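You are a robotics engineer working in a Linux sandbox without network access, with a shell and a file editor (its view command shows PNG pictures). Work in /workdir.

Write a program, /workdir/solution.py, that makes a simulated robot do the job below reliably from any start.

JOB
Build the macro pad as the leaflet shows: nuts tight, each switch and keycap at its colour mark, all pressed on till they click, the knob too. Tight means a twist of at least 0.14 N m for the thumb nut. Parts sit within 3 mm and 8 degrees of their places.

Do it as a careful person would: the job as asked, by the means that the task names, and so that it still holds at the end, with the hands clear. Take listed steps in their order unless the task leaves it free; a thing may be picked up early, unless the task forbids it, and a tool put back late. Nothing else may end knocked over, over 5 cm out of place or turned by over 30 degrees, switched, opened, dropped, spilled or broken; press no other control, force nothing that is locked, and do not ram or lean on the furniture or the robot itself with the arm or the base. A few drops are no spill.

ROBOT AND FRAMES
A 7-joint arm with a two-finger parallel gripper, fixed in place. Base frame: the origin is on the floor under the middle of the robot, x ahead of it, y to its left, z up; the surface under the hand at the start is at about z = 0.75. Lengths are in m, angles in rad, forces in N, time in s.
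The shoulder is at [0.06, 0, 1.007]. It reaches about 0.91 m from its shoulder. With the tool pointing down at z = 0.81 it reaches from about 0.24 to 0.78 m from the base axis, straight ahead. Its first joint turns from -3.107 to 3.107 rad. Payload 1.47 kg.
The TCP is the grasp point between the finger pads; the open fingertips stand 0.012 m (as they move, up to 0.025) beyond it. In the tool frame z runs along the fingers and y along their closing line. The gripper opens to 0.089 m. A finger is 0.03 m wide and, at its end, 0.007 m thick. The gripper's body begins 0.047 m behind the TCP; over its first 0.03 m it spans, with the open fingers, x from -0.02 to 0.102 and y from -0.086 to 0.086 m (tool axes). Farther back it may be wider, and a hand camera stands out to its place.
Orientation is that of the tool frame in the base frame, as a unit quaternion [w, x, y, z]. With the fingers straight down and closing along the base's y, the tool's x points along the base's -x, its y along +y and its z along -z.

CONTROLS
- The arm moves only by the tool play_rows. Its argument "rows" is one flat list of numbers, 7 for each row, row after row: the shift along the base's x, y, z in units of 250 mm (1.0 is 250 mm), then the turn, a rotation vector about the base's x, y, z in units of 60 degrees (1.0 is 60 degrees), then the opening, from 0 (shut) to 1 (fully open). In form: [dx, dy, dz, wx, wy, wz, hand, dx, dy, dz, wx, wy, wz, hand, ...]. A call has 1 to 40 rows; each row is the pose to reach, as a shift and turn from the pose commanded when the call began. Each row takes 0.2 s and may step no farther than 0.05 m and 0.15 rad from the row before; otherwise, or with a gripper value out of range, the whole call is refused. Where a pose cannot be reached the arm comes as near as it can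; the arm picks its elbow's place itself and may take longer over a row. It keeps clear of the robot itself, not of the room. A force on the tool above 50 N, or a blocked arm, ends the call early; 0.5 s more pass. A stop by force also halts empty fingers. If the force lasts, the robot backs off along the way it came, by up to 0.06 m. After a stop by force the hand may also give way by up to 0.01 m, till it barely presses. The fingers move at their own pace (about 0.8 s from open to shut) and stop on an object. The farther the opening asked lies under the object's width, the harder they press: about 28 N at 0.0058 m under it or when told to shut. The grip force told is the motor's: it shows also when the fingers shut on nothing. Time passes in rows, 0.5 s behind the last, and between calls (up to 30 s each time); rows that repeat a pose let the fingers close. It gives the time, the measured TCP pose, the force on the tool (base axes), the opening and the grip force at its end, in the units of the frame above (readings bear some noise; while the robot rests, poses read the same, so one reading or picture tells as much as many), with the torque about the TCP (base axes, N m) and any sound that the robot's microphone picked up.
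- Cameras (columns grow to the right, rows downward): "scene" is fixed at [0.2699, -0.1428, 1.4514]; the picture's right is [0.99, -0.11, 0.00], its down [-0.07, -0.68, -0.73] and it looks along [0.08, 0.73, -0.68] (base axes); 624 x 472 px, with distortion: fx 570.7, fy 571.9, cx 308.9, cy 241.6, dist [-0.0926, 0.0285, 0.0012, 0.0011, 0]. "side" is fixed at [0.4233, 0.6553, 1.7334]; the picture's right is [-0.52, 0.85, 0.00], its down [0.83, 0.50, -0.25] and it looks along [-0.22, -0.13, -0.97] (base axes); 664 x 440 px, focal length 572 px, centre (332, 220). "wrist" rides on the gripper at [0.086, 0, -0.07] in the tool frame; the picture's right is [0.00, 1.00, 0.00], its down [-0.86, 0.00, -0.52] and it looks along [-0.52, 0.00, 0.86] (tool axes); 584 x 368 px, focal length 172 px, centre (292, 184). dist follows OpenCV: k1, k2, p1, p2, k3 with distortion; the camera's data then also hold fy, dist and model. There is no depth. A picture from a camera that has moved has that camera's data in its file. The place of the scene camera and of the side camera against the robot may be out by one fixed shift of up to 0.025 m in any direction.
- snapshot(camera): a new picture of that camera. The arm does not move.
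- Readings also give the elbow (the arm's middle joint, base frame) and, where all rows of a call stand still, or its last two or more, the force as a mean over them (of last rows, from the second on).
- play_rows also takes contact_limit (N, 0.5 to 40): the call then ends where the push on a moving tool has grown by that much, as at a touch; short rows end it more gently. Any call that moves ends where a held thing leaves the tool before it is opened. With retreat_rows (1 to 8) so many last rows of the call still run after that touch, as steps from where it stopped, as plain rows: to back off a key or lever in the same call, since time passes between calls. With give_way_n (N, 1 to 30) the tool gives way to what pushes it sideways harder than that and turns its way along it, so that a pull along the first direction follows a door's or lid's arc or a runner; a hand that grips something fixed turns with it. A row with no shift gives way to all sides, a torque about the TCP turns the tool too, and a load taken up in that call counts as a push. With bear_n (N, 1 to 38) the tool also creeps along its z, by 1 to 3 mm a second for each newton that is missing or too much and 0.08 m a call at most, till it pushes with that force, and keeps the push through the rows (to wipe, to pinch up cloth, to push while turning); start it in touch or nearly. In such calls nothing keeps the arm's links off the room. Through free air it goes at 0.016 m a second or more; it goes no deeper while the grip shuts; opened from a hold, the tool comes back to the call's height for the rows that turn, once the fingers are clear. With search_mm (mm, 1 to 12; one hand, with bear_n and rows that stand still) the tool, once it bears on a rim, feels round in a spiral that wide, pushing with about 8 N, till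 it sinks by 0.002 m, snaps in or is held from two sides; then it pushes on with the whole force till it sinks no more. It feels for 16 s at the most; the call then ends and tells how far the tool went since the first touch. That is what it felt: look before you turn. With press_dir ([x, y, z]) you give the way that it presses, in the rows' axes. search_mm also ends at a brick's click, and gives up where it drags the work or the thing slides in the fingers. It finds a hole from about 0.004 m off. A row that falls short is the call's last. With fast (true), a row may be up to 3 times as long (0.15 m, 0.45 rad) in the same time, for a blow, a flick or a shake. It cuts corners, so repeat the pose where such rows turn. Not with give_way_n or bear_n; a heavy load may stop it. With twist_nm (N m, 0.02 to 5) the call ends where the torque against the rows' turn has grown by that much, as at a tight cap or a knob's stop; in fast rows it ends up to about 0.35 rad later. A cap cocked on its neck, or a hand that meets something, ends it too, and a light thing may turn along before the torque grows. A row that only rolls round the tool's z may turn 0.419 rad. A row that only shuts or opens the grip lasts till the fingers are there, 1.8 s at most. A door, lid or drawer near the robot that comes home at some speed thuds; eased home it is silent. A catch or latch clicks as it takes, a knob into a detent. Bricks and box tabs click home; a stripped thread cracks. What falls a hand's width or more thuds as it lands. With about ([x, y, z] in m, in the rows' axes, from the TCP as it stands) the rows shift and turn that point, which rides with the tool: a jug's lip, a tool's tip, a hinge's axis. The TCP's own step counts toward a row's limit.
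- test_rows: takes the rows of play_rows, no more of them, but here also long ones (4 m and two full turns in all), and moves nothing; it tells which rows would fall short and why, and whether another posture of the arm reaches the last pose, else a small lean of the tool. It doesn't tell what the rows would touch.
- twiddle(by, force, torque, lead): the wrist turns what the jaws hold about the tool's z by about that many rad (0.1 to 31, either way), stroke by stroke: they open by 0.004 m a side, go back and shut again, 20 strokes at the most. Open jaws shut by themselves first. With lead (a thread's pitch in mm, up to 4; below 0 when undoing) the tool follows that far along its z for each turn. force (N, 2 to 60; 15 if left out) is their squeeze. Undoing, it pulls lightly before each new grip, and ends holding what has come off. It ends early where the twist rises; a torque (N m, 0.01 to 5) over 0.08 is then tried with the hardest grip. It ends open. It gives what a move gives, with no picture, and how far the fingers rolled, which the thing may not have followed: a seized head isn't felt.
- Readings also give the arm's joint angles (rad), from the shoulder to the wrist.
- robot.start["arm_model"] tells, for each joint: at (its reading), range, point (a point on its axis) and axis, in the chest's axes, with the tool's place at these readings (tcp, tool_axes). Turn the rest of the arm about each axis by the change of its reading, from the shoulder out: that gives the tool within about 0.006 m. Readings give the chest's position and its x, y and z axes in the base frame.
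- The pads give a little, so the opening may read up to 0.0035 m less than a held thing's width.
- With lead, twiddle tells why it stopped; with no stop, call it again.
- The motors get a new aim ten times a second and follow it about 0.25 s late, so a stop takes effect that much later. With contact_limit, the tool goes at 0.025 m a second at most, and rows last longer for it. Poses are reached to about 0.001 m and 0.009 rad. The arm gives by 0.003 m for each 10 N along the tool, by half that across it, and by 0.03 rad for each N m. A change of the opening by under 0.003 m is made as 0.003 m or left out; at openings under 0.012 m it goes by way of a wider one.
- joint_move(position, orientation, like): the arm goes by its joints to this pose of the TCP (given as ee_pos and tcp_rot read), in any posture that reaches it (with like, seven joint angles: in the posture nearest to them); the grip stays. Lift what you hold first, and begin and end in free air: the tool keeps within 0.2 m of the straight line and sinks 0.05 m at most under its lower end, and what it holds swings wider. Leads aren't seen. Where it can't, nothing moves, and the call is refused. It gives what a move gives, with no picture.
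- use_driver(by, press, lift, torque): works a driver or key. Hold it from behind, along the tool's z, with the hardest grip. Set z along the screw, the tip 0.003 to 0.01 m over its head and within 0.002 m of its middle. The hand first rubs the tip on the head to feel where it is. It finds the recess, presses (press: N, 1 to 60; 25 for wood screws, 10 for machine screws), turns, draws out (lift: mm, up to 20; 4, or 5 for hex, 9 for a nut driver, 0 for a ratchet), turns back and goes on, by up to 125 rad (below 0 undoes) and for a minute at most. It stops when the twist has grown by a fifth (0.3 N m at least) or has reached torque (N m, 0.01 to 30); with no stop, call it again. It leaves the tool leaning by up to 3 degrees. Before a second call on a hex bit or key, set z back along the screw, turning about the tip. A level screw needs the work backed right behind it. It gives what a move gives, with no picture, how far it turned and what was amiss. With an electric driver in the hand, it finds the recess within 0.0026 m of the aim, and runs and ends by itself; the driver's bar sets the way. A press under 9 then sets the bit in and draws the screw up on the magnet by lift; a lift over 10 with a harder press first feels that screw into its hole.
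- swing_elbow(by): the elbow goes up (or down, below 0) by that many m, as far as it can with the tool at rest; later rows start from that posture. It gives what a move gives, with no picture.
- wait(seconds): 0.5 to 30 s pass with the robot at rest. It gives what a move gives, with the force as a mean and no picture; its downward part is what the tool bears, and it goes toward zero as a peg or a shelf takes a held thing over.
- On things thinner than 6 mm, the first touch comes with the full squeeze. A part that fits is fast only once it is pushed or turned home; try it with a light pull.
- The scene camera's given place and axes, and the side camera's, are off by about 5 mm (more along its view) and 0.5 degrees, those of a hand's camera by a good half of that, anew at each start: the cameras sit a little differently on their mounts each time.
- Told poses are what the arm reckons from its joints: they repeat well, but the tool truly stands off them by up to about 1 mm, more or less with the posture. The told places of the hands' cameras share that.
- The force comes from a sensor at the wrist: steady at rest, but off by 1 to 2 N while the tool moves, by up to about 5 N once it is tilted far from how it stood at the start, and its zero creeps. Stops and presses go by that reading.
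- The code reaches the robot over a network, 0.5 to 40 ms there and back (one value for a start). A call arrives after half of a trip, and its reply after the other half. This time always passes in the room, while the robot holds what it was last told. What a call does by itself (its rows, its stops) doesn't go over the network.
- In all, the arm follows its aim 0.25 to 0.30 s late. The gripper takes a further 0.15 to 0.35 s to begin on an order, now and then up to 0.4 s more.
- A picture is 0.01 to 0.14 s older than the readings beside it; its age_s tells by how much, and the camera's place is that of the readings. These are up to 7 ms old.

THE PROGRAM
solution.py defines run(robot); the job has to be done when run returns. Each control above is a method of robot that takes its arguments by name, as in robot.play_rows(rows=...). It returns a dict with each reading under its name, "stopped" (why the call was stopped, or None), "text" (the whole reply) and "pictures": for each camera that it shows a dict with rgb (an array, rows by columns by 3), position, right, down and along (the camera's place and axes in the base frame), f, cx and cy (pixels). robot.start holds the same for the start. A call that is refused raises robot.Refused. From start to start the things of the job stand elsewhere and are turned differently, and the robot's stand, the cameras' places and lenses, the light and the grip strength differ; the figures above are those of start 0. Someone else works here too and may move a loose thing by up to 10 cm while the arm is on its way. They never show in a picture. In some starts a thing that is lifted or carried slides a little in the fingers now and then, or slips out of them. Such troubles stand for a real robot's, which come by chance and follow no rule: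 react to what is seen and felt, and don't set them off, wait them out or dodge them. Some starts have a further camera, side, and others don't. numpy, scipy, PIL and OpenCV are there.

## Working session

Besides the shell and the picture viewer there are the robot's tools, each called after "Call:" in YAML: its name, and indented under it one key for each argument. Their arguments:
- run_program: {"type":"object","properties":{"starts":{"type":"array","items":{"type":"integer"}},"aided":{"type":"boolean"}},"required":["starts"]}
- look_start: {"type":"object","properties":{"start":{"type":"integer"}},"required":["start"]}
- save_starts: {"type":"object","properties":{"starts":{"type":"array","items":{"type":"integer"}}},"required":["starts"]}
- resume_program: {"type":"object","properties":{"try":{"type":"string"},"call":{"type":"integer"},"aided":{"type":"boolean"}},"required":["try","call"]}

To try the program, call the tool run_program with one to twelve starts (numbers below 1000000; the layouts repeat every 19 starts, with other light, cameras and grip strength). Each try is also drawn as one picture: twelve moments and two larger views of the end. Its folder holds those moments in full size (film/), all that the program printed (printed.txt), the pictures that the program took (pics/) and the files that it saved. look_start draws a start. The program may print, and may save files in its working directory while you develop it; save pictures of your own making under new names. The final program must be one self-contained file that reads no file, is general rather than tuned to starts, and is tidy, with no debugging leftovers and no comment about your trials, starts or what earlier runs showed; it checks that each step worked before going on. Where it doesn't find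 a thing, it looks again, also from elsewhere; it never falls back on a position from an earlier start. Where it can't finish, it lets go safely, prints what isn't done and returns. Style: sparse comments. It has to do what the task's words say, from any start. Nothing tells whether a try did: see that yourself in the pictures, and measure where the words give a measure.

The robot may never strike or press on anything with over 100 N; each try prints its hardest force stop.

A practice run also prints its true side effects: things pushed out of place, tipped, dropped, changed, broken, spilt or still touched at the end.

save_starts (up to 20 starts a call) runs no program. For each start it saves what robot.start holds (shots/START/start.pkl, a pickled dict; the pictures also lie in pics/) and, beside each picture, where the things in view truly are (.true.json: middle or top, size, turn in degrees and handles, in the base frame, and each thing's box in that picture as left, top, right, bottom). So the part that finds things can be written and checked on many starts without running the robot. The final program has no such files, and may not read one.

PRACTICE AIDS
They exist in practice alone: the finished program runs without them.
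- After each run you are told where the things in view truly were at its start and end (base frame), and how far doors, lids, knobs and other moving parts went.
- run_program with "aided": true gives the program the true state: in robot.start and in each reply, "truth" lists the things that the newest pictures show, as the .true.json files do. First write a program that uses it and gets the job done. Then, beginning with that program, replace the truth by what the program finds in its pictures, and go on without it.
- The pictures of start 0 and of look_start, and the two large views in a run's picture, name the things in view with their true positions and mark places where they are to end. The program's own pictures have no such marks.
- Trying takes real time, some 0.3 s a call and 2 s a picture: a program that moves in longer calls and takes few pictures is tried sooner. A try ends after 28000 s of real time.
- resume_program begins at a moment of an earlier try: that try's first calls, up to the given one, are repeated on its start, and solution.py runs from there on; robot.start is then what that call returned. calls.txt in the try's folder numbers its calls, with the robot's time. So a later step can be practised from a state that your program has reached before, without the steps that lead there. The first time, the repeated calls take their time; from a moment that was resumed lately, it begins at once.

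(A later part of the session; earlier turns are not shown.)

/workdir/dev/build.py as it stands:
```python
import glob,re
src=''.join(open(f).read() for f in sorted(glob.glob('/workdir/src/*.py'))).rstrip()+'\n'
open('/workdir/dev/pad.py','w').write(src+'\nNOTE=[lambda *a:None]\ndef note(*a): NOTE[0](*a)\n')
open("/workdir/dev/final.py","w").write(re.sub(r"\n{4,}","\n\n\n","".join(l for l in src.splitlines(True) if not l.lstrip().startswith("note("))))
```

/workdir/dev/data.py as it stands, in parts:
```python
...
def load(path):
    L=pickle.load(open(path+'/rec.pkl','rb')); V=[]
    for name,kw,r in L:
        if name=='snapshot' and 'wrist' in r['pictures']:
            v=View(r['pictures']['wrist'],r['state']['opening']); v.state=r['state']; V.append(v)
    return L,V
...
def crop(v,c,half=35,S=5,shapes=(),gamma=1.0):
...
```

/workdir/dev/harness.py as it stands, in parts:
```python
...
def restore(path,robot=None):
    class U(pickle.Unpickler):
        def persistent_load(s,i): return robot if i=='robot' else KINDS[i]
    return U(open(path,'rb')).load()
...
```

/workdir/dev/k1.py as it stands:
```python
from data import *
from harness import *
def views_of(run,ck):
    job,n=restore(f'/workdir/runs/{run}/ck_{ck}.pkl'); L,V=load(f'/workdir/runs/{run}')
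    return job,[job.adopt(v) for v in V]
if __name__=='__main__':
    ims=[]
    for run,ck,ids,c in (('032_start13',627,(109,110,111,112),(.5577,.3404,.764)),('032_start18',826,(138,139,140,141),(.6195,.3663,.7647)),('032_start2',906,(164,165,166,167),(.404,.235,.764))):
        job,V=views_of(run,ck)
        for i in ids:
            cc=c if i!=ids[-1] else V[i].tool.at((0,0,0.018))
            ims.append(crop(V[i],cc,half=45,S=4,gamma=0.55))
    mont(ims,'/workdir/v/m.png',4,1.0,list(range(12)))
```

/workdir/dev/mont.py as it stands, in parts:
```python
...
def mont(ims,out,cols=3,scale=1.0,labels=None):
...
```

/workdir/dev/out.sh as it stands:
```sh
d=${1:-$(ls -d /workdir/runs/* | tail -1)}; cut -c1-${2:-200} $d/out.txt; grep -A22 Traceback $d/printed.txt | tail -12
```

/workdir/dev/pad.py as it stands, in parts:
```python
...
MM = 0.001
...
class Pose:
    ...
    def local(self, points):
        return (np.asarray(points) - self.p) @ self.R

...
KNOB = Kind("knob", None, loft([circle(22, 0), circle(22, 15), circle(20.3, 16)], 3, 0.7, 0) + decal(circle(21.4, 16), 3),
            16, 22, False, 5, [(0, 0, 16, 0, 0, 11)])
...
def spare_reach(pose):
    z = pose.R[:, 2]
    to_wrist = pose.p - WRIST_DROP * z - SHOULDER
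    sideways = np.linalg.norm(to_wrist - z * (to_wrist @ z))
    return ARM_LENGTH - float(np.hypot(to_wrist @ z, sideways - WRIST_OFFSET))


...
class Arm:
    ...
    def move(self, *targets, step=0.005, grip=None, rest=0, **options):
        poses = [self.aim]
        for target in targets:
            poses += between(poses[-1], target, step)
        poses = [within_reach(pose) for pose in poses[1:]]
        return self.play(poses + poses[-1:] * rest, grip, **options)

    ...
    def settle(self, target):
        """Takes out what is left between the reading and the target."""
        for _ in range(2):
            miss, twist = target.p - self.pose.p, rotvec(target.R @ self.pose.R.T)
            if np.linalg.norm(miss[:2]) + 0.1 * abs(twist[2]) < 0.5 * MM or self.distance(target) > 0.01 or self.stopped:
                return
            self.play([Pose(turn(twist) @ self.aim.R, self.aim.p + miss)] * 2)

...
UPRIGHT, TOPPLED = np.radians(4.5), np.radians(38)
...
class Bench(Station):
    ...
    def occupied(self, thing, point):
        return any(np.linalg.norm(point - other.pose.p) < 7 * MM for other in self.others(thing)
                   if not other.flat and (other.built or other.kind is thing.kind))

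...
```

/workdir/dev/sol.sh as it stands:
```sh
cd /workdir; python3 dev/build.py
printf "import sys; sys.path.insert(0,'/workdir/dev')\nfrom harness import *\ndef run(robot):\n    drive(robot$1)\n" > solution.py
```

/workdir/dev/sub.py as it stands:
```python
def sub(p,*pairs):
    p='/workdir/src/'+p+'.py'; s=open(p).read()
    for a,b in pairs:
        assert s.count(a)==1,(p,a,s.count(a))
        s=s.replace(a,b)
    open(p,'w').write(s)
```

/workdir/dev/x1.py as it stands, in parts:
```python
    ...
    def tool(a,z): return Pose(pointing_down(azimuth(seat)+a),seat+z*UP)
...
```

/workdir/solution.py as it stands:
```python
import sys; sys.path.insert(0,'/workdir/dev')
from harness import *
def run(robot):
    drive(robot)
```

```bash
cd /workdir/dev && cat > z15.py <<'E'
from k1 import *
job,V=views_of('058_start229',774)
ims=[]
for i in (134,135,136,137,270,271):
    ims.append(crop(V[i],(0.5111,0.2244,0.7623),half=45,S=4,gamma=0.55))
mont(ims,'/workdir/v/m.png',3,1.0,list(range(6)))
print(job.mat, job.mat.local(np.array((0.5111,0.2244,0.7623))), job.things[-1].pose)
E
python3 z15.py
```

```text
<pad.Pose object at 0x7fecd9b86c30> [ 0.25 -0.14  0.01] <pad.Pose object at 0x7fecd72a1610>
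```

View /workdir/v/m.png

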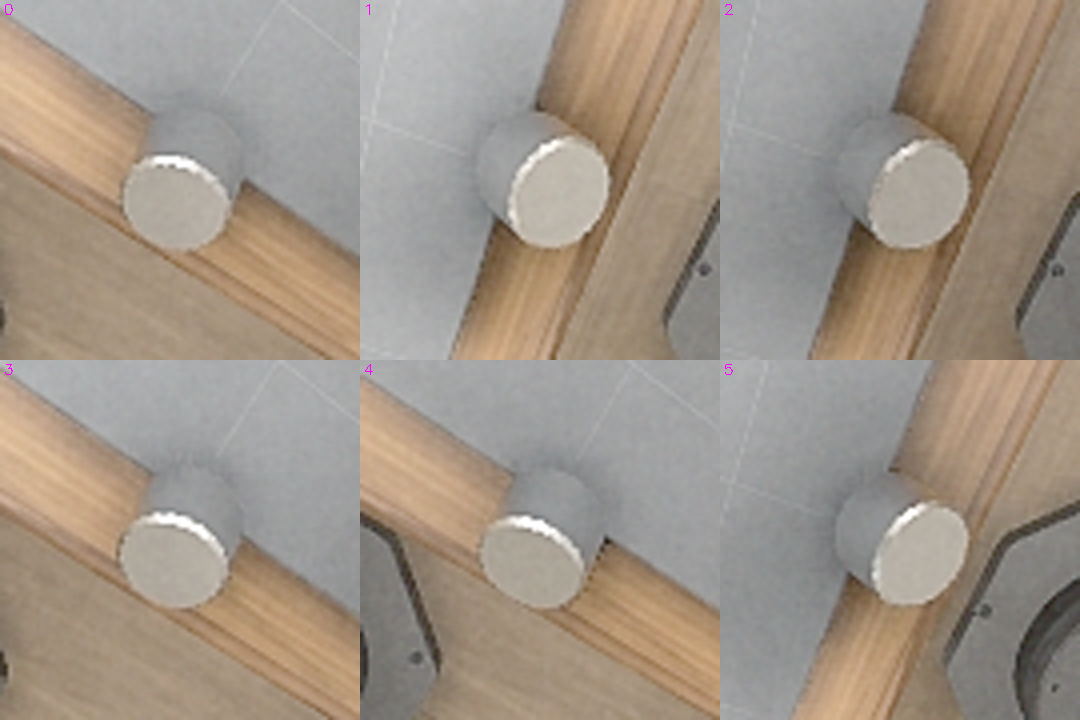

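```bash
cd /workdir/dev && cat > z15.py <<'E'
from k1 import *
for ck in (36,389,578,646,659,682,704,728,751,774):
    job,n=restore(f'/workdir/runs/058_start229/ck_{ck}.pkl')
    k=job.things[-1].pose
    print(ck,(k.p*1000).round(1),round(k.tilt,2),(job.mat.local(k.p)*1000).round(0))
E
python3 z15.py; cat ../src/f_arm.py ../src/f_grasp.py
```

```text
36 [509.6 223.3 761.3] 0.0 [ 252. -137.    6.]
389 [509.6 223.3 761.3] 0.0 [ 252. -137.    6.]
578 [509.6 223.3 761.3] 0.0 [ 252. -137.    6.]
646 [509.6 223.3 761.3] 0.0 [ 252. -137.    6.]
659 [509.6 223.3 761.3] 0.0 [ 252. -137.    6.]
682 [509.6 223.3 761.3] 0.0 [ 252. -137.    6.]
704 [509.6 223.3 761.3] 0.0 [ 252. -137.    6.]
728 [509.6 223.3 761.3] 0.0 [ 252. -137.    6.]
751 [509.6 223.3 761.3] 0.0 [ 252. -137.    6.]
774 [509.6 223.3 761.3] 0.0 [ 252. -137.    6.]
# ---------------------------------------------------------------- arm

SHOULDER = np.array([0.06, 0.0, 1.007])
ARM_LENGTH, WRIST_DROP, WRIST_OFFSET = 0.6488, 0.247, 0.0756
SPARE = 5 * MM
FULL_OPEN = 0.089
MAX_ROLL = np.radians(155)


def azimuth(p):
    return heading(p - SHOULDER)


def tool_yaw(R):
    return heading(swing(R[:, 2], -UP) @ R[:, 0])


def wrist_roll(pose):
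    return wrap(tool_yaw(pose.R) - azimuth(pose.p))


def spare_reach(pose):
    z = pose.R[:, 2]
    to_wrist = pose.p - WRIST_DROP * z - SHOULDER
    sideways = np.linalg.norm(to_wrist - z * (to_wrist @ z))
    return ARM_LENGTH - float(np.hypot(to_wrist @ z, sideways - WRIST_OFFSET))


def reachable(pose):
    """A hand that leans out near the robot folds the elbow onto its stop."""
    return SPARE < spare_reach(pose) < 0.37 + 0.13 * pose.R[2, 2] ** 2 and abs(wrist_roll(pose)) < MAX_ROLL


def within_reach(pose, spare=SPARE / 2):
    """The pose, drawn toward the robot as far as the reach demands."""
    while spare_reach(pose) < spare:
        pose = pose.shifted(-MM * level(azimuth(pose.p)))
    return pose


def between(a, b, step, turn_step=0.13):
    """Poses from a to b; the wrist rolls the way that keeps it off its stop."""
    roll = wrist_roll(b) - wrist_roll(a) + wrap(azimuth(b.p) - azimuth(a.p))
    first, last = (rotvec(pointing_down(tool_yaw(pose.R)).T @ pose.R) for pose in (a, b))
    n = int(max(1, np.ceil(np.linalg.norm(b.p - a.p) / step), np.ceil((abs(roll) + np.linalg.norm(last - first)) / turn_step)))
    return [Pose(pointing_down(tool_yaw(a.R) + t * roll) @ turn((1 - t) * first + t * last), (1 - t) * a.p + t * b.p)
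            for t in np.arange(1, n + 1) / n]


class Slipped(Exception):
    pass


class Arm:
    """Moves to absolute poses. `aim` is the commanded pose, `pose` the measured one, `holding` the width of the load."""

    def __init__(self, robot):
        self.robot, self.snapped, self.holding = robot, False, 0
        self.read(robot.start)
        self.aim, self.grip = self.pose, self.opening

    def read(self, reply):
        w, x, y, z = reply["tcp_rot"]
        self.pose = Pose(Rotation.from_quat([x, y, z, w]).as_matrix(), reply["ee_pos"])
        self.opening = reply["opening"]
        self.force, self.torque = np.array(reply["contact_force"]), np.array(reply["torque"])
        self.stopped, self.joints = reply["stopped"] or "", reply["joint angles"]
        self.snapped |= any(line.startswith("heard") and ("snap" in line or "click" in line) for line in reply["text"].splitlines())
        if self.holding and ("left the tool" in self.stopped or self.opening < 0.55 * self.grip + 0.45 * self.holding):
            self.aim, self.holding = self.pose, 0
            raise Slipped

    def play(self, poses, grip=None, **options):
        """Runs the poses as rows. False if the call was stopped."""
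        self.grip = self.grip if grip is None else grip
        hand = float(np.clip(self.grip / FULL_OPEN, 0, 1))
        while poses:
            turns = [rotvec(pose.R @ self.aim.R.T) for pose in poses[:40]]
            n = next((i for i, w in enumerate(turns) if i and np.linalg.norm(w) > 2.7), len(turns))
            rows = [[*(pose.p - self.aim.p) / 0.25, *w / (np.pi / 3), hand] for pose, w in zip(poses[:n], turns)]
            self.read(self.robot.play_rows(rows=[float(v) for row in rows for v in row], **options))
            if self.stopped:
                nearest = min([self.aim] + poses[:n], key=lambda pose: self.distance(pose))
                way = unit(poses[n - 1].p - self.aim.p)
                self.aim = nearest.shifted(way * (way @ (self.pose.p - nearest.p)))
                if self.distance(self.aim) > 0.003:
                    self.aim = self.pose
                return False
            self.aim, poses = poses[n - 1], poses[n:]
        if "bear_n" in options or "give_way_n" in options or self.distance(self.aim) > 0.006:
            self.aim = self.pose
        return True

    def distance(self, pose):
        return np.linalg.norm(pose.p - self.pose.p) + 0.1 * np.linalg.norm(rotvec(pose.R @ self.pose.R.T))

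    def move(self, *targets, step=0.005, grip=None, rest=0, **options):
        poses = [self.aim]
        for target in targets:
            poses += between(poses[-1], target, step)
        poses = [within_reach(pose) for pose in poses[1:]]
        return self.play(poses + poses[-1:] * rest, grip, **options)

    def shift(self, by, **options):
        return self.move(self.aim.shifted(by), **options)

    def fly(self, *targets, step=0.03, grip=None, rest=1):
        """A move through free air, after which the aim is drawn toward the reading."""
        done = self.move(*targets, step=step, grip=grip, rest=rest)
        slip = rotvec(self.pose.R @ self.aim.R.T)
        self.aim = Pose(turn(0.3 * slip) @ self.aim.R, self.aim.p + 0.3 * (self.pose.p - self.aim.p))
        return done

    def settle(self, target):
        """Takes out what is left between the reading and the target."""
        for _ in range(2):
            miss, twist = target.p - self.pose.p, rotvec(target.R @ self.pose.R.T)
            if np.linalg.norm(miss[:2]) + 0.1 * abs(twist[2]) < 0.5 * MM or self.distance(target) > 0.01 or self.stopped:
                return
            self.play([Pose(turn(twist) @ self.aim.R, self.aim.p + miss)] * 2)

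    def set_grip(self, width):
        self.holding = 0
        self.play([self.aim], width)

    def bear(self, force, rows=6, **options):
        self.play([self.aim] * rows, bear_n=force, **options)

    def unwind(self, pose):
        """Goes to the pose in the plain elbow-up posture."""
        like = [azimuth(pose.p), 0.3, 0.0, 1.8, 0.0, 1.1, -wrist_roll(pose)]
        x, y, z, w = Rotation.from_matrix(pose.R).as_quat()
        with suppress(self.robot.Refused):
            self.read(self.robot.joint_move(position=pose.p.tolist(), orientation=[float(v) for v in (w, x, y, z)], like=[float(v) for v in like]))
            self.aim = self.pose
        self.fly(pose)


# ---------------------------------------------------------------- choosing a grasp

UPRIGHT, TOPPLED = np.radians(4.5), np.radians(38)
# how far the finger's back stands from its pad, at which height over the tip
FINGER_STEPS = np.array([(10, 7.3), (12.3, 7.3), (15, 14.8), (18, 22), (21, 22), (24, 37), (2, 7), (2, 15), (2, 24), (2, 37)]) * MM
BODY = box_corners((-0.02, 0.04, 0.102), np.linspace(-0.086, 0.086, 7), (-0.047,))
WRIST = np.concatenate([circle(diameter, -back, sides=72) for diameter, back in ((90, 100), (200, 210), (242, 247), (200, 285))])


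def fingertips(opening, width):
    """The fingers' ends, over their way from `opening` to `width`."""
    ys = np.linspace(width / 2 + 0.5 * MM, opening / 2 + FINGER_THICK, 4)
    return box_corners(np.linspace(-1, 1, 9) * FINGER_HALF, np.r_[-ys, ys], (tip_depth(width),))


def hand_points(opening, width):
    steps = [box_corners(np.linspace(-1, 1, 9) * FINGER_HALF, (-opening / 2 - out, opening / 2 + out), (tip_depth(opening) - up,))
             for out, up in FINGER_STEPS]
    return np.concatenate([fingertips(opening, width), *steps, BODY])


def clear_of_backdrop(mat, tool):
    """The leaflet and other things stand behind the mat."""
    body = mat.local(tool.at(BODY))
    return bool((body[:, 1] < MAT_SIZE[1] / 2 + 0.07 + 0.7 * body[:, 2]).all())


class Grasp:
    """The fingers close on `faces` (two point sets) round `middle`, which lies `offset` along the tool's x.
    The fingertips reach `depth` under the middle, measured along `up`. With `ready` it is fit for building in."""

    def __init__(self, R, middle, faces, up, depth, offset, ready, cost):
        self.faces, self.ready, self.cost = faces, ready, cost + 8 * (not ready)
        self.width = float(np.ptp(np.concatenate(faces) @ R[:, 1]))
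        lean = up @ R
        past = (depth - lean[0] * offset - abs(lean[0]) * FINGER_HALF - abs(lean[1]) * self.width / 2) / -lean[2]
        self.tool = Pose(R, middle - R @ (offset, 0, tip_depth(self.width) - past))
        self.opening, self.unloaded = self.width + 10 * MM, None

    def hold(self, tool):
        """How well the pads cover both faces, from 0 to 1."""
        return min(self.cover(tip_depth(self.width) - p[:, 2], abs(p[:, 0]) < FINGER_HALF) for p in map(tool.local, self.faces))

    def cover(self, depths, between_pads):
        return float(np.mean(ramp(depths, 0, 3 * MM) * between_pads))

    def fit_among(self, tight, roomy):
        """Draws the hand back till it is clear of the things round it, and returns the whole cost."""
        options = []
        for room, cost in ((10 * MM, 0), (6 * MM, 0.7)):
            tool, hand = self.tool, hand_points(self.width + room, self.width)
            for _ in range(3):
                tool = tool.shifted(tool.R[:, 2] * min(0, tight.gap(tool.at(hand)) - 0.3 * MM) / -tool.R[2, 2])
            hold = self.hold(tool)
            if hold > 0.2 and tight.gap(tool.at(hand)) > 0 and reachable(tool) and clear_of_backdrop(tight.mat, tool):
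                cost += 6 * max(0, 0.7 - hold) + 8 * (hold < 0.3) + 1.5 * (roomy.gap(tool.at(hand)) < -MM)
                cost += ramp(spare_reach(tool), 0.03, 0) + ramp(abs(wrist_roll(tool)), 1.8, MAX_ROLL)
                options.append((self.cost + cost, tool, self.width + room))
        cost, self.tool, self.opening = min(options, key=lambda option: option[0], default=(np.inf, self.tool, self.opening))
        return cost


class EdgeGrasp(Grasp):
    """The faces are a layer's top edges. Level fingertips ride over a thin edge; their corners catch it."""

    def cover(self, depths, between_pads):
        depths = depths[between_pads]
        cornered = np.ptp(depths) > 6 * MM and depths.max() > 0.6 * MM
        return max(float(ramp(depths, 2.5 * MM, 5 * MM).mean()), 0.35 * cornered)


def squared(kind, R):
    """A part's turn in the tool frame, once the pads have set it straight."""
    sides = R.T if kind.square else [R[:, 2], unit(EY - R[:, 2] * R[1, 2])]
    side = max(sides, key=lambda side: abs(side[1]))
    return swing(side * np.sign(side[1]), EY) @ R


def part_grasps(kind, pose, wanted):
    """Grasps of a small part. `wanted` is the pitch and offset with which it can be built in."""
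    points, axis, upright, inverted = pose.at(kind.shape.points), pose.R[:, 2], pose.tilt < UPRIGHT, pose.tilt > 2.4
    normals = [n for n in pose.R.T if abs(n[2]) < 0.72] if kind.square else [level(a + heading(axis)) for a in np.radians(range(0, 180, 15))]
    for normal in normals:
        across = level(heading(normal))
        along = points @ across
        faces = [points[along < along.min() + 1.2 * MM], points[along > along.max() - 1.2 * MM]]
        middle = pose.p + across * ((along.min() + along.max()) / 2 - pose.p @ across)
        slant = abs(normal[2]) if kind.square else min(abs(across @ axis), np.linalg.norm(np.cross(across, axis)))
        depth = kind.height / 2 - kind.floor if upright else pose.p[2] - points[:, 2].min() - 0.5 * MM
        for yaw in heading(across) + np.array([0.5, -0.5]) * np.pi:
            rights = inverted or level(yaw) @ level(heading(axis)) > 0.7
            for pitch, offset in {wanted, *((p, o * MM) for p in (-0.3 * inverted, 0, 0.15, 0.3, 0.5) for o in (0, -8, 8))}:
                cost = (2 + 3 * inverted) * pitch + 8 * slant + 3 * (pose.tilt > TOPPLED and not (rights and offset < 0)) + 30 * abs(offset)
                yield Grasp(pointing_down(yaw, pitch), middle, faces, UP, depth, offset, upright and (pitch, offset) == wanted, cost)


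def layer_grasps(layer, pose, missed):
    """After a miss the fingertips' corners are preferred, as something unseen may lie under the layer."""
    aslant = abs(pose.R[2, 1])
    for y, width in layer.strips:
        for x in np.array([0, 15, -15, 30, -30, 45, -45, 65, -65]) * MM:
            faces = [pose.at(box_corners(x + np.linspace(-30, 30, 61) * MM, (y + s * width / 2,), (layer.thickness,))) for s in (-1, 1)]
            for yaw in (0, np.pi):
                for pitch in np.radians([0, 8, 16, 24, 32]):
                    cost = 40 * abs(x) + 3 * pitch + 1.5 * (width < WIDTH) + 4 * (missed and pitch < 0.2) + (yaw == 0)
                    middle = pose.at((x, y, 0))
                    yield EdgeGrasp(pose.R @ pointing_down(yaw, pitch), middle, faces, pose.R[:, 2], 3.5 * MM, 0, abs(x) < 0.05, cost)
                    if aslant > 0.1:
                        yield EdgeGrasp(pointing_down(pose.yaw + yaw, pitch), middle, faces, UP, 3.5 * MM + aslant * width / 2, 0, False, cost + 2)
    if layer is BOARD:
        shaft = pose.at(box_corners((SHAFT * MM,), (0,), np.linspace(9, 18, 10) * MM))
        for yaw in np.radians(range(0, 360, 15)):
            faces = [shaft + s * 3 * MM * level(pose.yaw + yaw + np.pi / 2) for s in (-1, 1)]
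            for pitch in np.radians([0, 15, 25, 35, 45]):
                cost = 2 * pitch + 2 * abs(np.cos(yaw))
                yield Grasp(pointing_down(pose.yaw + yaw, pitch), shaft[5], faces, UP, 8 * MM, -12 * MM * np.sin(pitch), False, cost)


def best_grasp(grasps, tight, roomy, failed):
    best, lowest = None, np.inf
    for grasp in sorted(grasps, key=lambda grasp: grasp.cost):
        if grasp.cost > lowest:
            break
        cost = grasp.fit_among(tight, roomy)
        cost += 4 * sum(np.linalg.norm(tool.p - grasp.tool.p) < 0.02 and abs(tool.R[:, 1] @ grasp.tool.R[:, 1]) > 0.9 for tool in failed)
        if cost < lowest:
            best, lowest = grasp, cost
    return best
```

```bash
cd /workdir && bash dev/out.sh runs/058_start246 170 | grep -v "  #" | awk -F/ '{ if (($1+0>=36 && $1+0<345) || $0 ~ /^--/) print }' | head -190
```

```text
36/16 pad 0.77 0.67 [-0.5 0.2 0]y-0.0t[0 0]
36/16 bases [458.5 588 754.6]y-45.0t[0 0] [459.9 586.5 755.2]y-45.0t[0 0] 0.33
-- circuit board call 36 111s
40/18 confirm circuit board 0.84 [211.6 811.1 761.2]y149.0t[2.4 2.3]
40/18 grasp False 9.57 0.84 6.5m 16.5m [73.2 8.3 34.7]y-86.8t[-44.1 2.5]v
43/19 hover 0.82 [0.3 0.4 -0]y0.1t[0 -0]
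45/19 gripped 6.0m [-0.3 0.3 0] -0.1m
48/20 in hand 0.81 [1.5 0.2 1.1]y-3.9t[-2 2.1]
48/20 set down [161.6 736.3 804.6]y43.0t[29.6 -30]v
-- circuit board call 54 125s
58/22 confirm circuit board 0.83 [217.4 691.7 764.3]y135.0t[0 0]
58/22 grasp True 1.84 0.35 54.0m 64.0m [-7.4 -0 25.7]y0.0t[0 -16]v
61/23 hover 0.81 [-0.3 -0 0]y0.0t[0 -0]
62/23 touched [0.7 0.3 -1.4]mm 2.3m
64/23 gripped 53.6m [0 -0.6 2.6] -1.6m
70/24 pad 0.49 0.71 [-0.1 -0.3 0]y-0.0t[0 0]
74/25 in hand 0.85 [-1.3 -0.2 1.6]y-0.3t[0 -0.1]
76/25 try [0 0 0]mm [1.8 -10.8 0]y0.3t[0 0.1] [0.1 0.2 0.6] True
79/25 try [-0.3 0 -0.6]mm [2 -10.2 0]y0.3t[0 0.1] [0 0.1 0] True
82/25 try [-0.3 0 -0.6]mm [1.6 -10.6 0.2]y0.3t[0 0.1] [0.3 0.4 0.4] True
84/26 in hand 0.86 [0 0.5 0.2]y0.1t[0.2 0.4]
86/26 try [-0.3 0 -0.6]mm [1.8 -11.4 -0.2]y-0.1t[-0.2 0.1] [-0.5 -0.1 0.6] True
89/26 try [-0.3 0 -0.6]mm [2.4 -11 -0.1]y-0.1t[-0 -0] [-0.1 0.1 0.1] True
92/26 try [-0.3 0 -0.6]mm [2.5 -11.2 -0.2]y-0.1t[-0.2 0.1] [0.2 0 0.3] True
94/27 in hand 0.86 [0.2 -0.3 0.3]y-0.1t[-0.5 0.2]
96/27 try [-0.3 0 -0.6]mm [1.4 -9.4 -0.3]y-0.3t[-0.3 0.2] [0 0 0.6] True
99/27 try [-0.3 0 -0.6]mm [1.5 -9.3 -0.4]y-0.3t[-0.4 0.2] [0.3 0.3 0.5] True
102/27 try [-0.3 0 -0.6]mm [1.4 -8.8 -0.4]y-0.3t[-0.3 0.2] [0.2 0 0.3] True
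104/28 in hand 0.86 [-0 -0 -0.4]y-0.0t[0.3 0.3]
106/28 try [-0.3 0 -0.6]mm [1.4 -10.5 -0.4]y-0.2t[-0.1 -0.1] [-0.2 0 0.5] True
109/28 try [-0.3 0 -0.6]mm [1.9 -10.3 -0.2]y-0.1t[0 -0.1] [0 0.2 0.3] True
112/28 try [-0.3 0 -0.6]mm [1.3 -10.1 -0.1]y-0.1t[0 -0.1] [0.2 -0.5 0.2] True
115/29 in hand 0.83 [-0.1 0.5 0.1]y-0.1t[0.1 0.3]
115/29 set down [186.3 652.5 795.3]y-45.3t[-11 -10.2]v
125/31 stray spacer 0.33 [483.3 679.3 773.3]y-46.5t[21.9 -26.1]
125/31 stray spacer -29.7m [455 592.4 761.1]y-45.0t[-0.6 -1]
125/31 stray switch plate 0.39 [689.7 593.1 773.1]y-44.8t[13.9 -13.5]
-- circuit board call 125 203s
129/33 confirm circuit board 0.79 [191.6 648 766.5]y-45.0t[0 0.1]
129/33 grasp True 0.84 0.35 54.0m 64.0m [7.5 0 26.2]y-180.0t[-0 16]v
132/34 hover 0.81 [-0.4 -0.2 -0]y-0.0t[0 0]
133/34 touched [-0.1 0.4 -2.2]mm 2.2m
135/34 gripped 54.0m [0.1 -0.3 0.1] -1.0m
140/35 pad 0.49 0.62 [0.2 -0.1 0]y-0.1t[0 0]
143/36 in hand 0.75 [-0 -0.4 0.5]y0.4t[0.1 0.1]
145/36 try [0 0 0]mm [-0.2 0.3 -11]y0.1t[-0.1 -0] [-0.1 -0.4 -0.4] False
146/37 in hand 0.73 [0.1 0.2 1.8]y-0.1t[-0 0.2]
153/39 confirm circuit board 0.62 [460.3 587 768.3]y-44.9t[0.2 -0.1]
153/39 BUILT circuit board
-- spacer call 153 227s
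157/41 confirm spacer 0.89 [152.8 648.5 763]y-45.6t[-0.9 0.9]
157/41 grasp True 0.0m 1.00 54.0m 64.0m [0 -0 18.8]y180.0t[0 0]v
160/42 hover 0.90 [-0.4 -0.1 -0]y-0.1t[-0 0]
162/42 gripped 54.0m [0.2 -0.5 0.3] 0.1m
167/43 pad 0.74 0.83 [0.7 -0.1 0]y-0.2t[0 0]
171/44 in hand 0.88 [0.1 -0 -0.4]y0.0t[-1.3 0.1]
174/44 try [0 0 0]mm [-0.5 0.5 -9.1]y-0.1t[0.1 -0] [0.2 -0.3 -0.3] False
175/45 in hand 0.84 [-0.1 -0.3 0]y-0.1t[-0 -0.1]
182/47 confirm spacer 0.89 [460.5 587.1 771]y-45.1t[-0.5 0.6]
182/47 BUILT spacer
-- switch plate call 182 248s
186/49 confirm switch plate 0.72 [220.8 702.9 762.9]y-47.5t[0.2 0.2]
186/49 grasp True 0.60 1.00 54.0m 64.0m [15 0 18.8]y180.0t[-0 0]v
189/50 hover 0.70 [-0.2 -0.2 -0]y-0.0t[0 0]
191/50 gripped 54.0m [0.2 -1.1 0.7] 0.3m
196/51 pad 0.91 0.50 [0.7 0.4 0]y-0.1t[0 0]
199/52 in hand 0.75 [0.1 0.1 -0.2]y-0.0t[0.3 -0.1]
203/52 try [0 0 0]mm [-0.5 0.1 -9.1]y-0.2t[0.2 -0.3] [0.2 -0.7 -0.5] False
204/53 in hand 0.73 [-0.2 -0.1 -0.2]y-0.0t[0.1 0]
211/55 confirm switch plate 0.65 [459.8 586.7 774.6]y-44.9t[0.6 -0.4]
211/55 BUILT switch plate
-- thumb nut call 211 274s
215/57 confirm thumb nut 0.86 [578 468.8 760.4]y0.0t[0 0]
215/57 grasp True 0.0m 0.62 21.5m 31.5m [0 0 22]y90.0t[0 0]v
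218/58 hover 0.84 [0.1 -0.3 0]y0.0t[0 0]
220/58 gripped 21.1m [0.5 -0.7 0.6] 0.0m
225/59 pad 0.60 0.48 [0.5 -0.4 0]y-0.2t[0 0]
225/59 in hand 0.83 [-0.2 0.1 -0.2]y0.0t[0 -0]
231/59 nut on -0.7m [0.4 -0.8 0.4]
232/59 pushed -0.7m [0 0.1 2.3]
234/59 turned 1.9m [-0.1 0.4 -1.3]
235/59 pull [-2.3 -0.8 -4.6]
242/59 stroke -2.00 [-0.9 3 0.1] 9.2m 22.1m False
248/59 stroke -2.00 [-0.1 3.1 -0.2] -0.8m 21.6m False
254/59 stroke -2.00 [-0.3 0.9 -0.2] 9.4m 21.6m False
260/59 stroke -2.00 [0.1 -0.2 -1.2] -19.7m 22.1m False
266/59 stroke -2.00 [0.3 0.7 -0.2] -29.8m 21.1m False
272/59 stroke -2.00 [-0.2 -0.6 0.4] 29.3m 22.1m False
278/59 stroke -2.00 [-0.4 0.3 -0.1] 20.1m 21.6m False
284/59 stroke -2.00 [0.5 0.5 -0.3] -10.2m 21.6m False
289/59 stroke 0.35 [0.2 0.2 0.1] -0.13 21.1m True
292/59 snug [-13 19 19 27]
298/61 pad 0.58 0.53 [0.1 0.5 0]y0.4t[0 0]
298/61 confirm thumb nut 0.83 [536.7 521.1 783.2]y0.0t[0 0]
298/61 BUILT thumb nut
-- thumb nut call 298 444s
302/63 confirm thumb nut 0.82 [639.9 479.7 760.7]y-178.0t[-3.7 6.1]
302/63 grasp False 8.84 0.57 21.3m 31.3m [1.6 0.9 23.5]y-151.1t[-11.7 21.2]v
305/64 hover 0.71 [-0.5 0.5 0]y0.0t[-0 0]
306/64 touched [-0 -0.1 -0]mm 0.6m
308/64 gripped 21.6m [0.5 0.1 0] -0.6m
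311/65 in hand 0.45 [0.2 -0.1 0.4]y0.0t[0 0]
311/65 set down [566.5 399.2 784.6]y38.2t[15 -19]v
-- thumb nut call 317 465s
321/67 confirm thumb nut 0.65 [567.2 400.5 760.4]y0.0t[0 0]
321/67 grasp True 0.54 0.56 21.5m 31.5m [0 4.5 24]y90.0t[8.6 -0]v
324/68 hover 0.83 [0.1 -0.5 0]y0.0t[0 0]
326/68 gripped 22.1m [0.5 -0.4 0] 0.3m
331/69 pad 0.65 0.67 [-1.6 -0.1 0]y-0.1t[0 0]
331/69 in hand 0.81 [0.1 -0.1 0.1]y-0.0t[-0 0]
337/69 nut on 2.1m [1 0.1 0]
338/69 pushed 2.2m [-0.3 -3.2 1.9]
339/69 turned 2.4m [1.9 0.7 2.4]
340/69 pull [-0.4 -0.1 -3.3]
-- red switch call 502 797s
-- orange switch call 534 839s
-- yellow switch call 563 884s
-- yellow switch call 576 895s
-- green switch call 609 947s
-- blue switch call 638 994s
-- purple switch call 667 1045s
-- red keycap call 694 1088s
-- orange keycap call 719 1107s
-- yellow keycap call 743 1125s
-- green keycap call 766 1140s
-- blue keycap call 789 1157s
-- purple keycap call 812 1174s
-- knob call 834 1191s
```

```bash
cd /workdir/dev && python3 - <<'E'
from sub import sub
sub('h_bench',("""            if merit < (0.34 if lenient and (kind is KNOB or pose.tilt > TOPPLED) else 0.45) or self.occupied(thing, pose.p):
""","""            faint = (lenient or UPRIGHT < pose.tilt < TOPPLED) if kind is KNOB else (lenient and pose.tilt > TOPPLED)
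            if merit < (0.34 if faint else 0.45) or self.occupied(thing, pose.p):
"""))
sub('i_job',("""            arm.move(target, rest=1, contact_limit=4)
            arm.settle(target)
""","""            if spare_reach(target) < -2 * MM:
                return False
            arm.move(target, rest=1, contact_limit=4)
            arm.settle(target)
"""))
E
cd ..; cat dev/harness.py; bash dev/sol.sh ",resume='058_start229/ck_774.pkl'"; cat solution.py
```

```text
import sys,pickle,os,time; sys.path.insert(0,'/workdir/dev')
import pad
from pad import *
from rec import Rec
np.set_printoptions(precision=2,suppress=True,linewidth=170)
def mm(a): return np.round(np.asarray(a)*1000,1)
def vec(a): return '['+' '.join(f'{v:g}' for v in a)+']'
def show(p): return vec(mm(p.p))+f'y{np.degrees(p.yaw):.1f}'+'t'+vec(np.degrees(rotvec(swing(UP*np.sign(p.R[2,2]+1e-9),p.R[:,2])))[:2].round(1))+('v' if p.R[2,2]<0 else '')
def fmt(a):
    if isinstance(a,Pose): return show(a)
    if isinstance(a,np.ndarray): return vec(mm(a))+'mm' if abs(a).max()<0.05 else vec(a.round(1))
    if isinstance(a,(float,np.floating)): return f'{a*1000:.1f}m' if abs(a)<0.1 else f'{a:.2f}'
    return str(a)[:70]
KINDS={k.name:k for k in [BOARD,SPACER,PLATE,NUT,KNOB,*KEYCAPS.values(),*SWITCHES.values()]}
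class P(pickle.Pickler):
    def persistent_id(s,o): return o.name if isinstance(o,(Kind,Layer)) else ('robot' if isinstance(o,Rec) else None)
def checkpoint(job,name): P(open(f'ck_{name}.pkl','wb')).dump((job,job.robot.n))
def restore(path,robot=None):
    class U(pickle.Unpickler):
        def persistent_load(s,i): return robot if i=='robot' else KINDS[i]
    return U(open(path,'rb')).load()
def begin(robot):
    sys.stdout=open('out.txt','w',buffering=1); r=Rec(robot)
    pad.NOTE[0]=lambda *a:print(f'{r.n}/{r.pics}',*map(fmt,a)); return r
def drive(robot,resume=None,until=99,hook=None):
    robot=begin(robot); t0=time.time()
    old=Job.attempt
    def attempt(job,thing):
        checkpoint(job,robot.n); print('--',thing.kind.name,'call',robot.n,f'{time.time()-t0:.0f}s'); return old(job,thing)
    Job.attempt=attempt
    try:
        if resume: job,robot.n=restore('/workdir/runs/'+resume,robot)
        else: job=Job(robot)
        for t in job.things: t.__dict__.setdefault("tries",0)
        if hook: hook(job)
        try:
            if not resume: job.survey(); job.measure_base()
            for t in job.things[:until]:
                if not t.built: job.build_in(t)
            print('ALL DONE')
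        except (Stuck,robot.Refused) as e: print('STUCK',e)
        job.withdraw(); print('end',robot.n,f'{time.time()-t0:.0f}s')
    finally: Job.attempt=old; robot.save()
def drop(job,thing,p0,pitch,height):
    """dev: lets a part fall, tipped"""
    job.locate(thing); g=job.choose_grasp(thing,(p0,0))
    if not job.take(thing,g): return
    job.rise(); p=thing.pose.p.copy(); p[2]=job.mat.p[2]+height; R=pointing_down(azimuth(p),pitch)
    job.go(Pose(R,p-R@job.held.p+0.02*UP)); job.arm.move(Pose(R,p-R@job.held.p),rest=2,contact_limit=5)
    thing.pose=job.arm.pose@job.held; job.arm.set_grip(0.05); job.arm.play([job.arm.aim]*5); job.arm.shift(0.04*UP)
    thing.pose=thing.pose.shifted(-UP*job.relief(thing).gap(thing.pose.at(thing.kind.hull))); print('DROPPED',thing.kind.name,show(thing.pose))
def topple(*specs):
    def hook(job):
        for i,p0,pitch,h in specs: drop(job,job.things[i],p0,pitch,h)
        checkpoint(job,job.robot.n); print('CK',job.robot.n)
    return hook
def only(*keep):
    def hook(job): job.things=[t for i,t in enumerate(job.things) if t.built or i in keep]
    return hook
def invert(*ids):
    def hook(job):
        for i in ids:
            t=job.things[i]; drop(job,t,-0.3,1.25,0.0175); job.locate(t); print('LYING',show(t.pose))
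            true=t.pose
            if t.kind is NUT and true.R[:,2]@level(azimuth(true.p))>0: true=Pose(true.R@turn(EX*np.pi),true.p)
            n=min(true.R.T[:2],key=lambda a:abs(a[2])) if t.kind.square else unit(np.cross(true.R[:,2],UP))
            t.pose=Pose(turn(n*np.pi)@true.R,true.p)
            if job.take(t,job.choose_grasp(t)): job.measure_load=lambda v:True; job.set_down(); del job.measure_load
            print('INVERTED',t.kind.name)
        checkpoint(job,job.robot.n); print('CK',job.robot.n)
    return hook
def lose_base(job):
    old=job.measure_base
    def mb():
        old(); del job.measure_base; job.put_base(job.base.shifted(job.mat.R[:,0]*0.05-job.mat.R[:,1]*0.03)); job.bases=[job.base]*2; print('BASE LOST')
    job.measure_base=mb
def remeasure(job):
    old=job.build_in
    def bi(t):
        del job.build_in; old(t); keep=job.base,job.bases; job.measure_base(); print('DIFF',*[show(a.inverse()@b) for a,b in zip(keep[1],job.bases)]); job.put_base(keep[0]); job.bases=keep[1]
        job.__dict__['build_in']=bi
    global checkpoint
    checkpoint=lambda *a:None
    job.build_in=bi
import sys; sys.path.insert(0,'/workdir/dev')
from harness import *
def run(robot):
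    drive(robot,resume='058_start229/ck_774.pkl')
```

Call:
resume_program:
  try: "058_start229"
  call: 774

```text
start 229: the program ran to its end; ended at 1368 s after 89 calls; force stops 0; side effects: none; picture: runs/059_start229/film.png
truly, at the start (base frame, m): circuit board middle [0.253, 0.667, 0.773], turned 143.0 degrees; spacer frame middle [0.225, 0.579, 0.766], turned -45.0 degrees; switch plate middle [0.21, 0.674, 0.764], turned 134.0 degrees; thumb nut middle [0.649, 0.398, 0.761], turned -45.0 degrees; thumb nut middle [0.66, 0.31, 0.761], turned -51.0 degrees; red key switch middle [0.525, 0.418, 0.764], turned -123.0 degrees; orange key switch middle [0.374, 0.561, 0.764], turned 92.0 degrees; yellow key switch middle [0.583, 0.336, 0.764], turned -45.0 degrees; green key switch middle [0.425, 0.477, 0.764], turned 47.0 degrees; blue key switch middle [0.548, 0.325, 0.764], turned 151.0 degrees; purple key switch middle [0.477, 0.442, 0.764], turned -45.0 degrees; red keycap middle [0.385, 0.455, 0.761], turned -152.0 degrees; orange keycap middle [0.474, 0.287, 0.761], turned 3.0 degrees; yellow keycap middle [0.438, 0.407, 0.761], turned 30.0 degrees; green keycap middle [0.534, 0.287, 0.761], turned -45.0 degrees; blue keycap middle [0.334, 0.434, 0.761], turned -17.0 degrees
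truly, at the end (base frame, m): circuit board middle [0.531, 0.516, 0.779], turned -45.0 degrees; spacer frame middle [0.531, 0.516, 0.774], turned -45.0 degrees; switch plate middle [0.531, 0.516, 0.776], turned -45.0 degrees; thumb nut middle [0.608, 0.451, 0.783], turned 26.0 degrees; thumb nut middle [0.465, 0.594, 0.783], turned 40.0 degrees; red key switch middle [0.48, 0.567, 0.78], turned 45.0 degrees; orange key switch middle [0.496, 0.551, 0.78], turned 135.0 degrees; yellow key switch middle [0.512, 0.535, 0.78], turned 135.0 degrees; green key switch middle [0.528, 0.52, 0.78], turned 135.0 degrees; blue key switch middle [0.544, 0.504, 0.78], turned -45.0 degrees; purple key switch middle [0.56, 0.488, 0.78], turned -45.0 degrees; red keycap middle [0.48, 0.567, 0.79], turned -135.0 degrees; orange keycap middle [0.496, 0.551, 0.79], turned 45.0 degrees; yellow keycap middle [0.512, 0.535, 0.79], turned 45.0 degrees; green keycap middle [0.528, 0.52, 0.79], turned 46.0 degrees; blue keycap middle [0.544, 0.504, 0.79], turned 136.0 degrees
```

```bash
cd /workdir && bash dev/out.sh runs/059_start229 170 | grep -v "  #" | head -50; bash dev/sol.sh ",resume='058_start246/ck_54.pkl',until=1"
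```

```text
-- knob call 774 0s
778/2 confirm knob 0.45 [511.3 224.6 762.4]y-59.9t[16.5 -17.5] 10.9m
778/2 grasp False 8.00 0.80 22.0m 32.0m [-1.9 7.3 16.9]y104.6t[-23.4 -6.1]v
781/3 hover 0.49 [-0.1 -0 -0]y0.0t[-0 -0]
782/3 touched [0.6 -0.1 -0.1]mm 0.7m
784/3 gripped 21.6m [0.2 -0.2 -0.2] 0.4m
787/4 in hand 0.51 [0.1 -0 0.1]y0.0t[-0 -0]
787/4 set down [544.9 262 783.6]y28.4t[-6.8 12.6]v
-- knob call 793 13s
797/6 confirm knob 0.70 [542.2 260.5 762.8]y0.0t[0 0] 3.3m
797/6 grasp True 0.0m 0.63 22.0m 32.0m [0 0 22.3]y90.0t[0 0]v
800/7 hover 0.62 [-0.2 -0.8 0]y0.0t[0 0]
802/7 gripped 22.0m [0.4 -0.3 -0.2] -0.2m
807/8 pad 0.75 0.37 [0.2 0.2 0]y-0.0t[0 0]
807/8 in hand 0.49 [-2.1 0.1 -1.8]y-0.0t[0 -0]
811/8 search 7.3m [-0 -8.9 -3.2]mm False 
815/9 pad 0.76 0.36 [-0.4 0.1 0]y0.0t[0 0]
815/9 in hand 0.22 [1.3 -0 1.3]y-0.0t[0 -25.4]
817/10 in hand 0.21 [1 0 0.9]y-0.0t[-0 -30.6]
817/10 set down [534.9 423.8 783.6]y41.7t[0.1 -0.1]v
820/10 set down [563.3 395.4 783.6]y38.1t[0.1 -0.1]v
824/10 set down [506.5 452.1 783.6]y45.4t[0.1 -0.1]v
-- knob call 831 53s
835/12 confirm knob 0.67 [507.7 452.2 763.7]y0.0t[0 0] 9.7m
835/12 grasp True 0.0m 0.62 21.9m 31.9m [0 0 22.3]y60.0t[0 0]v
838/13 hover 0.60 [-0.3 -1.5 0]y0.0t[0 0]
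840/13 gripped 22.0m [0 -0.4 -0.2] -0.2m
845/14 pad 0.75 0.37 [-0 -0.1 0]y0.0t[0 0]
845/14 in hand 0.58 [0.2 0.1 0.1]y0.0t[-0 0]
851/14 search -1.5m [-0.5 -0.2 -12]mm False stopped in row 10: it sank and bears again, or is held from two sides;
852/14 bear -4.0m False
861/14 press 16 [-4 -4.3 15.2] True -0.4m
861/14 BUILT knob
ALL DONE
end 863 73s
```

Call:
resume_program:
  try: "058_start246"
  call: 54

```text
start 246: the program ran to its end; ended at 194 s after 63 calls; force stops 0; side effects: none; picture: runs/060_start246/film.png
truly, at the start (base frame, m): circuit board middle [0.212, 0.81, 0.773], turned 149.0 degrees; spacer frame middle [0.154, 0.649, 0.766], turned -45.0 degrees; switch plate middle [0.22, 0.703, 0.765], turned -47.0 degrees; thumb nut middle [0.578, 0.468, 0.761], turned -45.0 degrees; thumb nut middle [0.64, 0.479, 0.761], turned 50.0 degrees; red key switch middle [0.459, 0.463, 0.764], turned -52.0 degrees; orange key switch middle [0.322, 0.564, 0.764], turned 20.0 degrees; yellow key switch middle [0.512, 0.407, 0.764], turned -45.0 degrees; green key switch middle [0.385, 0.564, 0.764], turned 135.0 degrees; blue key switch middle [0.47, 0.395, 0.764], turned -83.0 degrees; purple key switch middle [0.406, 0.513, 0.764], turned -45.0 degrees; red keycap middle [0.322, 0.489, 0.761], turned -125.0 degrees; orange keycap middle [0.428, 0.393, 0.761], turned -45.0 degrees; yellow keycap middle [0.332, 0.439, 0.761], turned 173.0 degrees; green keycap middle [0.463, 0.357, 0.761], turned -45.0 degrees; blue keycap middle [0.27, 0.499, 0.761], turned 75.0 degrees
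truly, at the end (base frame, m): circuit board middle [0.46, 0.586, 0.779], turned -45.0 degrees; spacer frame middle [0.152, 0.648, 0.766], turned -46.0 degrees; switch plate middle [0.22, 0.703, 0.765], turned -48.0 degrees; thumb nut middle [0.578, 0.468, 0.761], turned -45.0 degrees; thumb nut middle [0.64, 0.479, 0.761], turned 50.0 degrees; red key switch middle [0.439, 0.534, 0.764], turned -31.0 degrees; orange key switch middle [0.322, 0.564, 0.764], turned 20.0 degrees; yellow key switch middle [0.512, 0.407, 0.764], turned -45.0 degrees; green key switch middle [0.385, 0.564, 0.764], turned 135.0 degrees; blue key switch middle [0.47, 0.395, 0.764], turned -83.0 degrees; purple key switch middle [0.406, 0.513, 0.764], turned -45.0 degrees; red keycap middle [0.322, 0.489, 0.761], turned -125.0 degrees; orange keycap middle [0.428, 0.393, 0.761], turned -45.0 degrees; yellow keycap middle [0.332, 0.439, 0.761], turned 173.0 degrees; green keycap middle [0.463, 0.357, 0.761], turned -45.0 degrees; blue keycap middle [0.27, 0.499, 0.761], turned 75.0 degrees
```

```bash
cd /workdir && bash dev/out.sh runs/059_start229 200 | sed -n '/^807/,/^835/p' | cut -c1-200 | head -60; sed -n '805,832p' runs/059_start229/calls.txt | cut -c1-200; ls runs/059_start229; cat dev/rec.py
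```

```text
807/8 pad 0.75 0.37 [0.2 0.2 0]y-0.0t[0 0]
807/8 in hand 0.49 [-2.1 0.1 -1.8]y-0.0t[0 -0]
811/8 search 7.3m [-0 -8.9 -3.2]mm False 
815/9 pad 0.76 0.36 [-0.4 0.1 0]y0.0t[0 0]
815/9 in hand 0.22 [1.3 -0 1.3]y-0.0t[0 -25.4]
817/10 in hand 0.21 [1 0 0.9]y-0.0t[-0 -30.6]
817/10 set down [534.9 423.8 783.6]y41.7t[0.1 -0.1]v
820/10 set down [563.3 395.4 783.6]y38.1t[0.1 -0.1]v
824/10 set down [506.5 452.1 783.6]y45.4t[0.1 -0.1]v
-- knob call 831 53s
835/12 confirm knob 0.67 [507.7 452.2 763.7]y0.0t[0 0] 9.7m
805 1275.2 s play_rows
806 1276.5 s play_rows
807 1276.6 s snapshot
808 1277.4 s play_rows
809 1278.6 s play_rows
810 1279.9 s play_rows
811 1297.1 s play_rows
812 1298.0 s play_rows
813 1299.2 s play_rows
814 1300.6 s play_rows
815 1300.6 s snapshot
816 1301.7 s play_rows
817 1301.7 s snapshot
818 1305.5 s play_rows
819 1307.9 s play_rows
820 1309.0 s play_rows
821 1310.3 s play_rows
822 1311.7 s play_rows
823 1314.0 s play_rows
824 1315.2 s play_rows
825 1316.5 s play_rows
826 1317.9 s play_rows
827 1320.2 s play_rows
828 1321.4 s play_rows
829 1322.5 s play_rows
830 1323.7 s play_rows
831 1324.7 s play_rows
832 1326.8 s play_rows
calls.txt
ck_774.pkl
ck_793.pkl
ck_831.pkl
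film
film.png
out.txt
pics
printed.txt
rec.pkl
solution.py
import pickle,sys,time,numpy as np
class Rec:
    """dev wrapper: records every call"""
    def __init__(s,robot):
        s.r=robot; s.start=robot.start; s.Refused=robot.Refused; s.log=[('start',{},robot.start)]; s.n=0; s.pics=0; s.last=robot.start
    def __getattr__(s,name):
        if name.startswith('__'): raise AttributeError(name)
        def f(**kw):
            s.n+=1
            r=getattr(s.r,name)(**kw)
            if name=='snapshot': r['state']={k:v for k,v in s.last.items() if k not in('pictures','truth')}; s.pics+=1
            elif 'ee_pos' in r: s.last=r
            s.log.append((name,{k:v for k,v in kw.items() if k!='rows'},r))
            if name!='snapshot' and 'ee_pos' in r:
                std=('hardest press','time','ee_pos','tcp_rot','contact_force','torque','opening','gripper_force','joint','elbow','chest','mean force','truth','heard: snap','the tool went')
                extra=[l[:130] for l in r['text'].split('\n') if not l.startswith(std) and not any(w in l for w in('force on the tool changed','torque grew','it sank and'))]
                if extra: print(f"  #{s.n} {name}",r['ee_pos'],'F',r['contact_force'],'o',r['opening'],' | '.join(extra),flush=True)
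            return r
        return f
    def save(s): pickle.dump(s.log,open('rec.pkl','wb'))
```

```bash
cd /workdir/dev && cat > z16.py <<'E'
from k1 import *
job,V=views_of('059_start229',774)
L=pickle.load(open('/workdir/runs/059_start229/rec.pkl','rb'))
for i,(n,kw,r) in enumerate(L):
    if 807<=774+i<=831 and n!='snapshot': print(774+i,kw,r['ee_pos'],r['contact_force'],r['opening'],(r['stopped'] or '')[:60])
ims=[]
for i in (6,7,8,9):
    ims.append(crop(V[i],V[i].tool.at((0,0,0.02)),half=45,S=4,gamma=0.7))
mont(ims,'/workdir/v/m.png',4,1.0,list(range(4)))
E
python3 z16.py
```

```text
808 {} [0.5478, 0.4291, 0.8313] [0.4, 0.0, -0.8] 0.0216 
809 {} [0.5814, 0.4665, 0.8314] [-0.1, -0.1, -0.8] 0.0216 
810 {'contact_limit': 5} [0.5818, 0.4667, 0.8243] [0.2, -0.1, 0.2] 0.0216 stopped in row 4: the force on the tool changed by as much a
811 {'bear_n': 14, 'search_mm': 3} [0.5818, 0.4576, 0.8159] [2.1, -7.0, 7.2] 0.022 
812 {} [0.5766, 0.4627, 0.8255] [-0.1, -0.1, -0.6] 0.022 
813 {} [0.5466, 0.4317, 0.8327] [-0.1, 0.2, -0.8] 0.022 
814 {'contact_limit': 5} [0.5466, 0.4308, 0.8193] [0.0, -0.1, -0.5] 0.022 
816 {} [0.5465, 0.4313, 0.8326] [-0.1, -0.2, -0.7] 0.022 
818 {} [0.5357, 0.4236, 0.8319] [0.0, -0.2, -0.6] 0.022 
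819 {'contact_limit': 5} [0.5349, 0.4235, 0.7957] [0.0, 0.0, -0.6] 0.022 
820 {'contact_limit': 2.5} [0.5348, 0.4235, 0.7933] [0.2, -0.3, -0.2] 0.022 stopped in row 3: the force on the tool changed by as much a
821 {} [0.5353, 0.4234, 0.8318] [0.1, 0.4, -0.4] 0.022 
822 {} [0.5635, 0.3949, 0.8312] [0.0, -0.2, -0.6] 0.022 
823 {'contact_limit': 5} [0.5634, 0.3955, 0.7949] [0.1, -0.3, -0.6] 0.022 
824 {'contact_limit': 2.5} [0.5633, 0.3957, 0.7933] [0.0, 0.1, 0.3] 0.022 stopped in row 3: the force on the tool changed by as much a
825 {} [0.5634, 0.3953, 0.832] [0.1, -0.2, -0.5] 0.022 
826 {} [0.5058, 0.4528, 0.8318] [-0.3, 0.1, -0.6] 0.022 
827 {'contact_limit': 5} [0.5065, 0.4524, 0.7956] [0.0, 0.2, -0.5] 0.022 
828 {'contact_limit': 2.5} [0.5065, 0.4525, 0.7932] [-0.4, -0.2, 0.1] 0.022 stopped in row 3: the force on the tool changed by as much a
829 {} [0.5065, 0.4525, 0.7931] [0.1, -0.2, -0.6] 0.0308 
830 {} [0.5065, 0.452, 0.8129] [0.1, -0.1, -0.7] 0.0308 
831 {} [0.506, 0.4522, 0.8285] [0.2, 0.0, -0.7] 0.0308 
```

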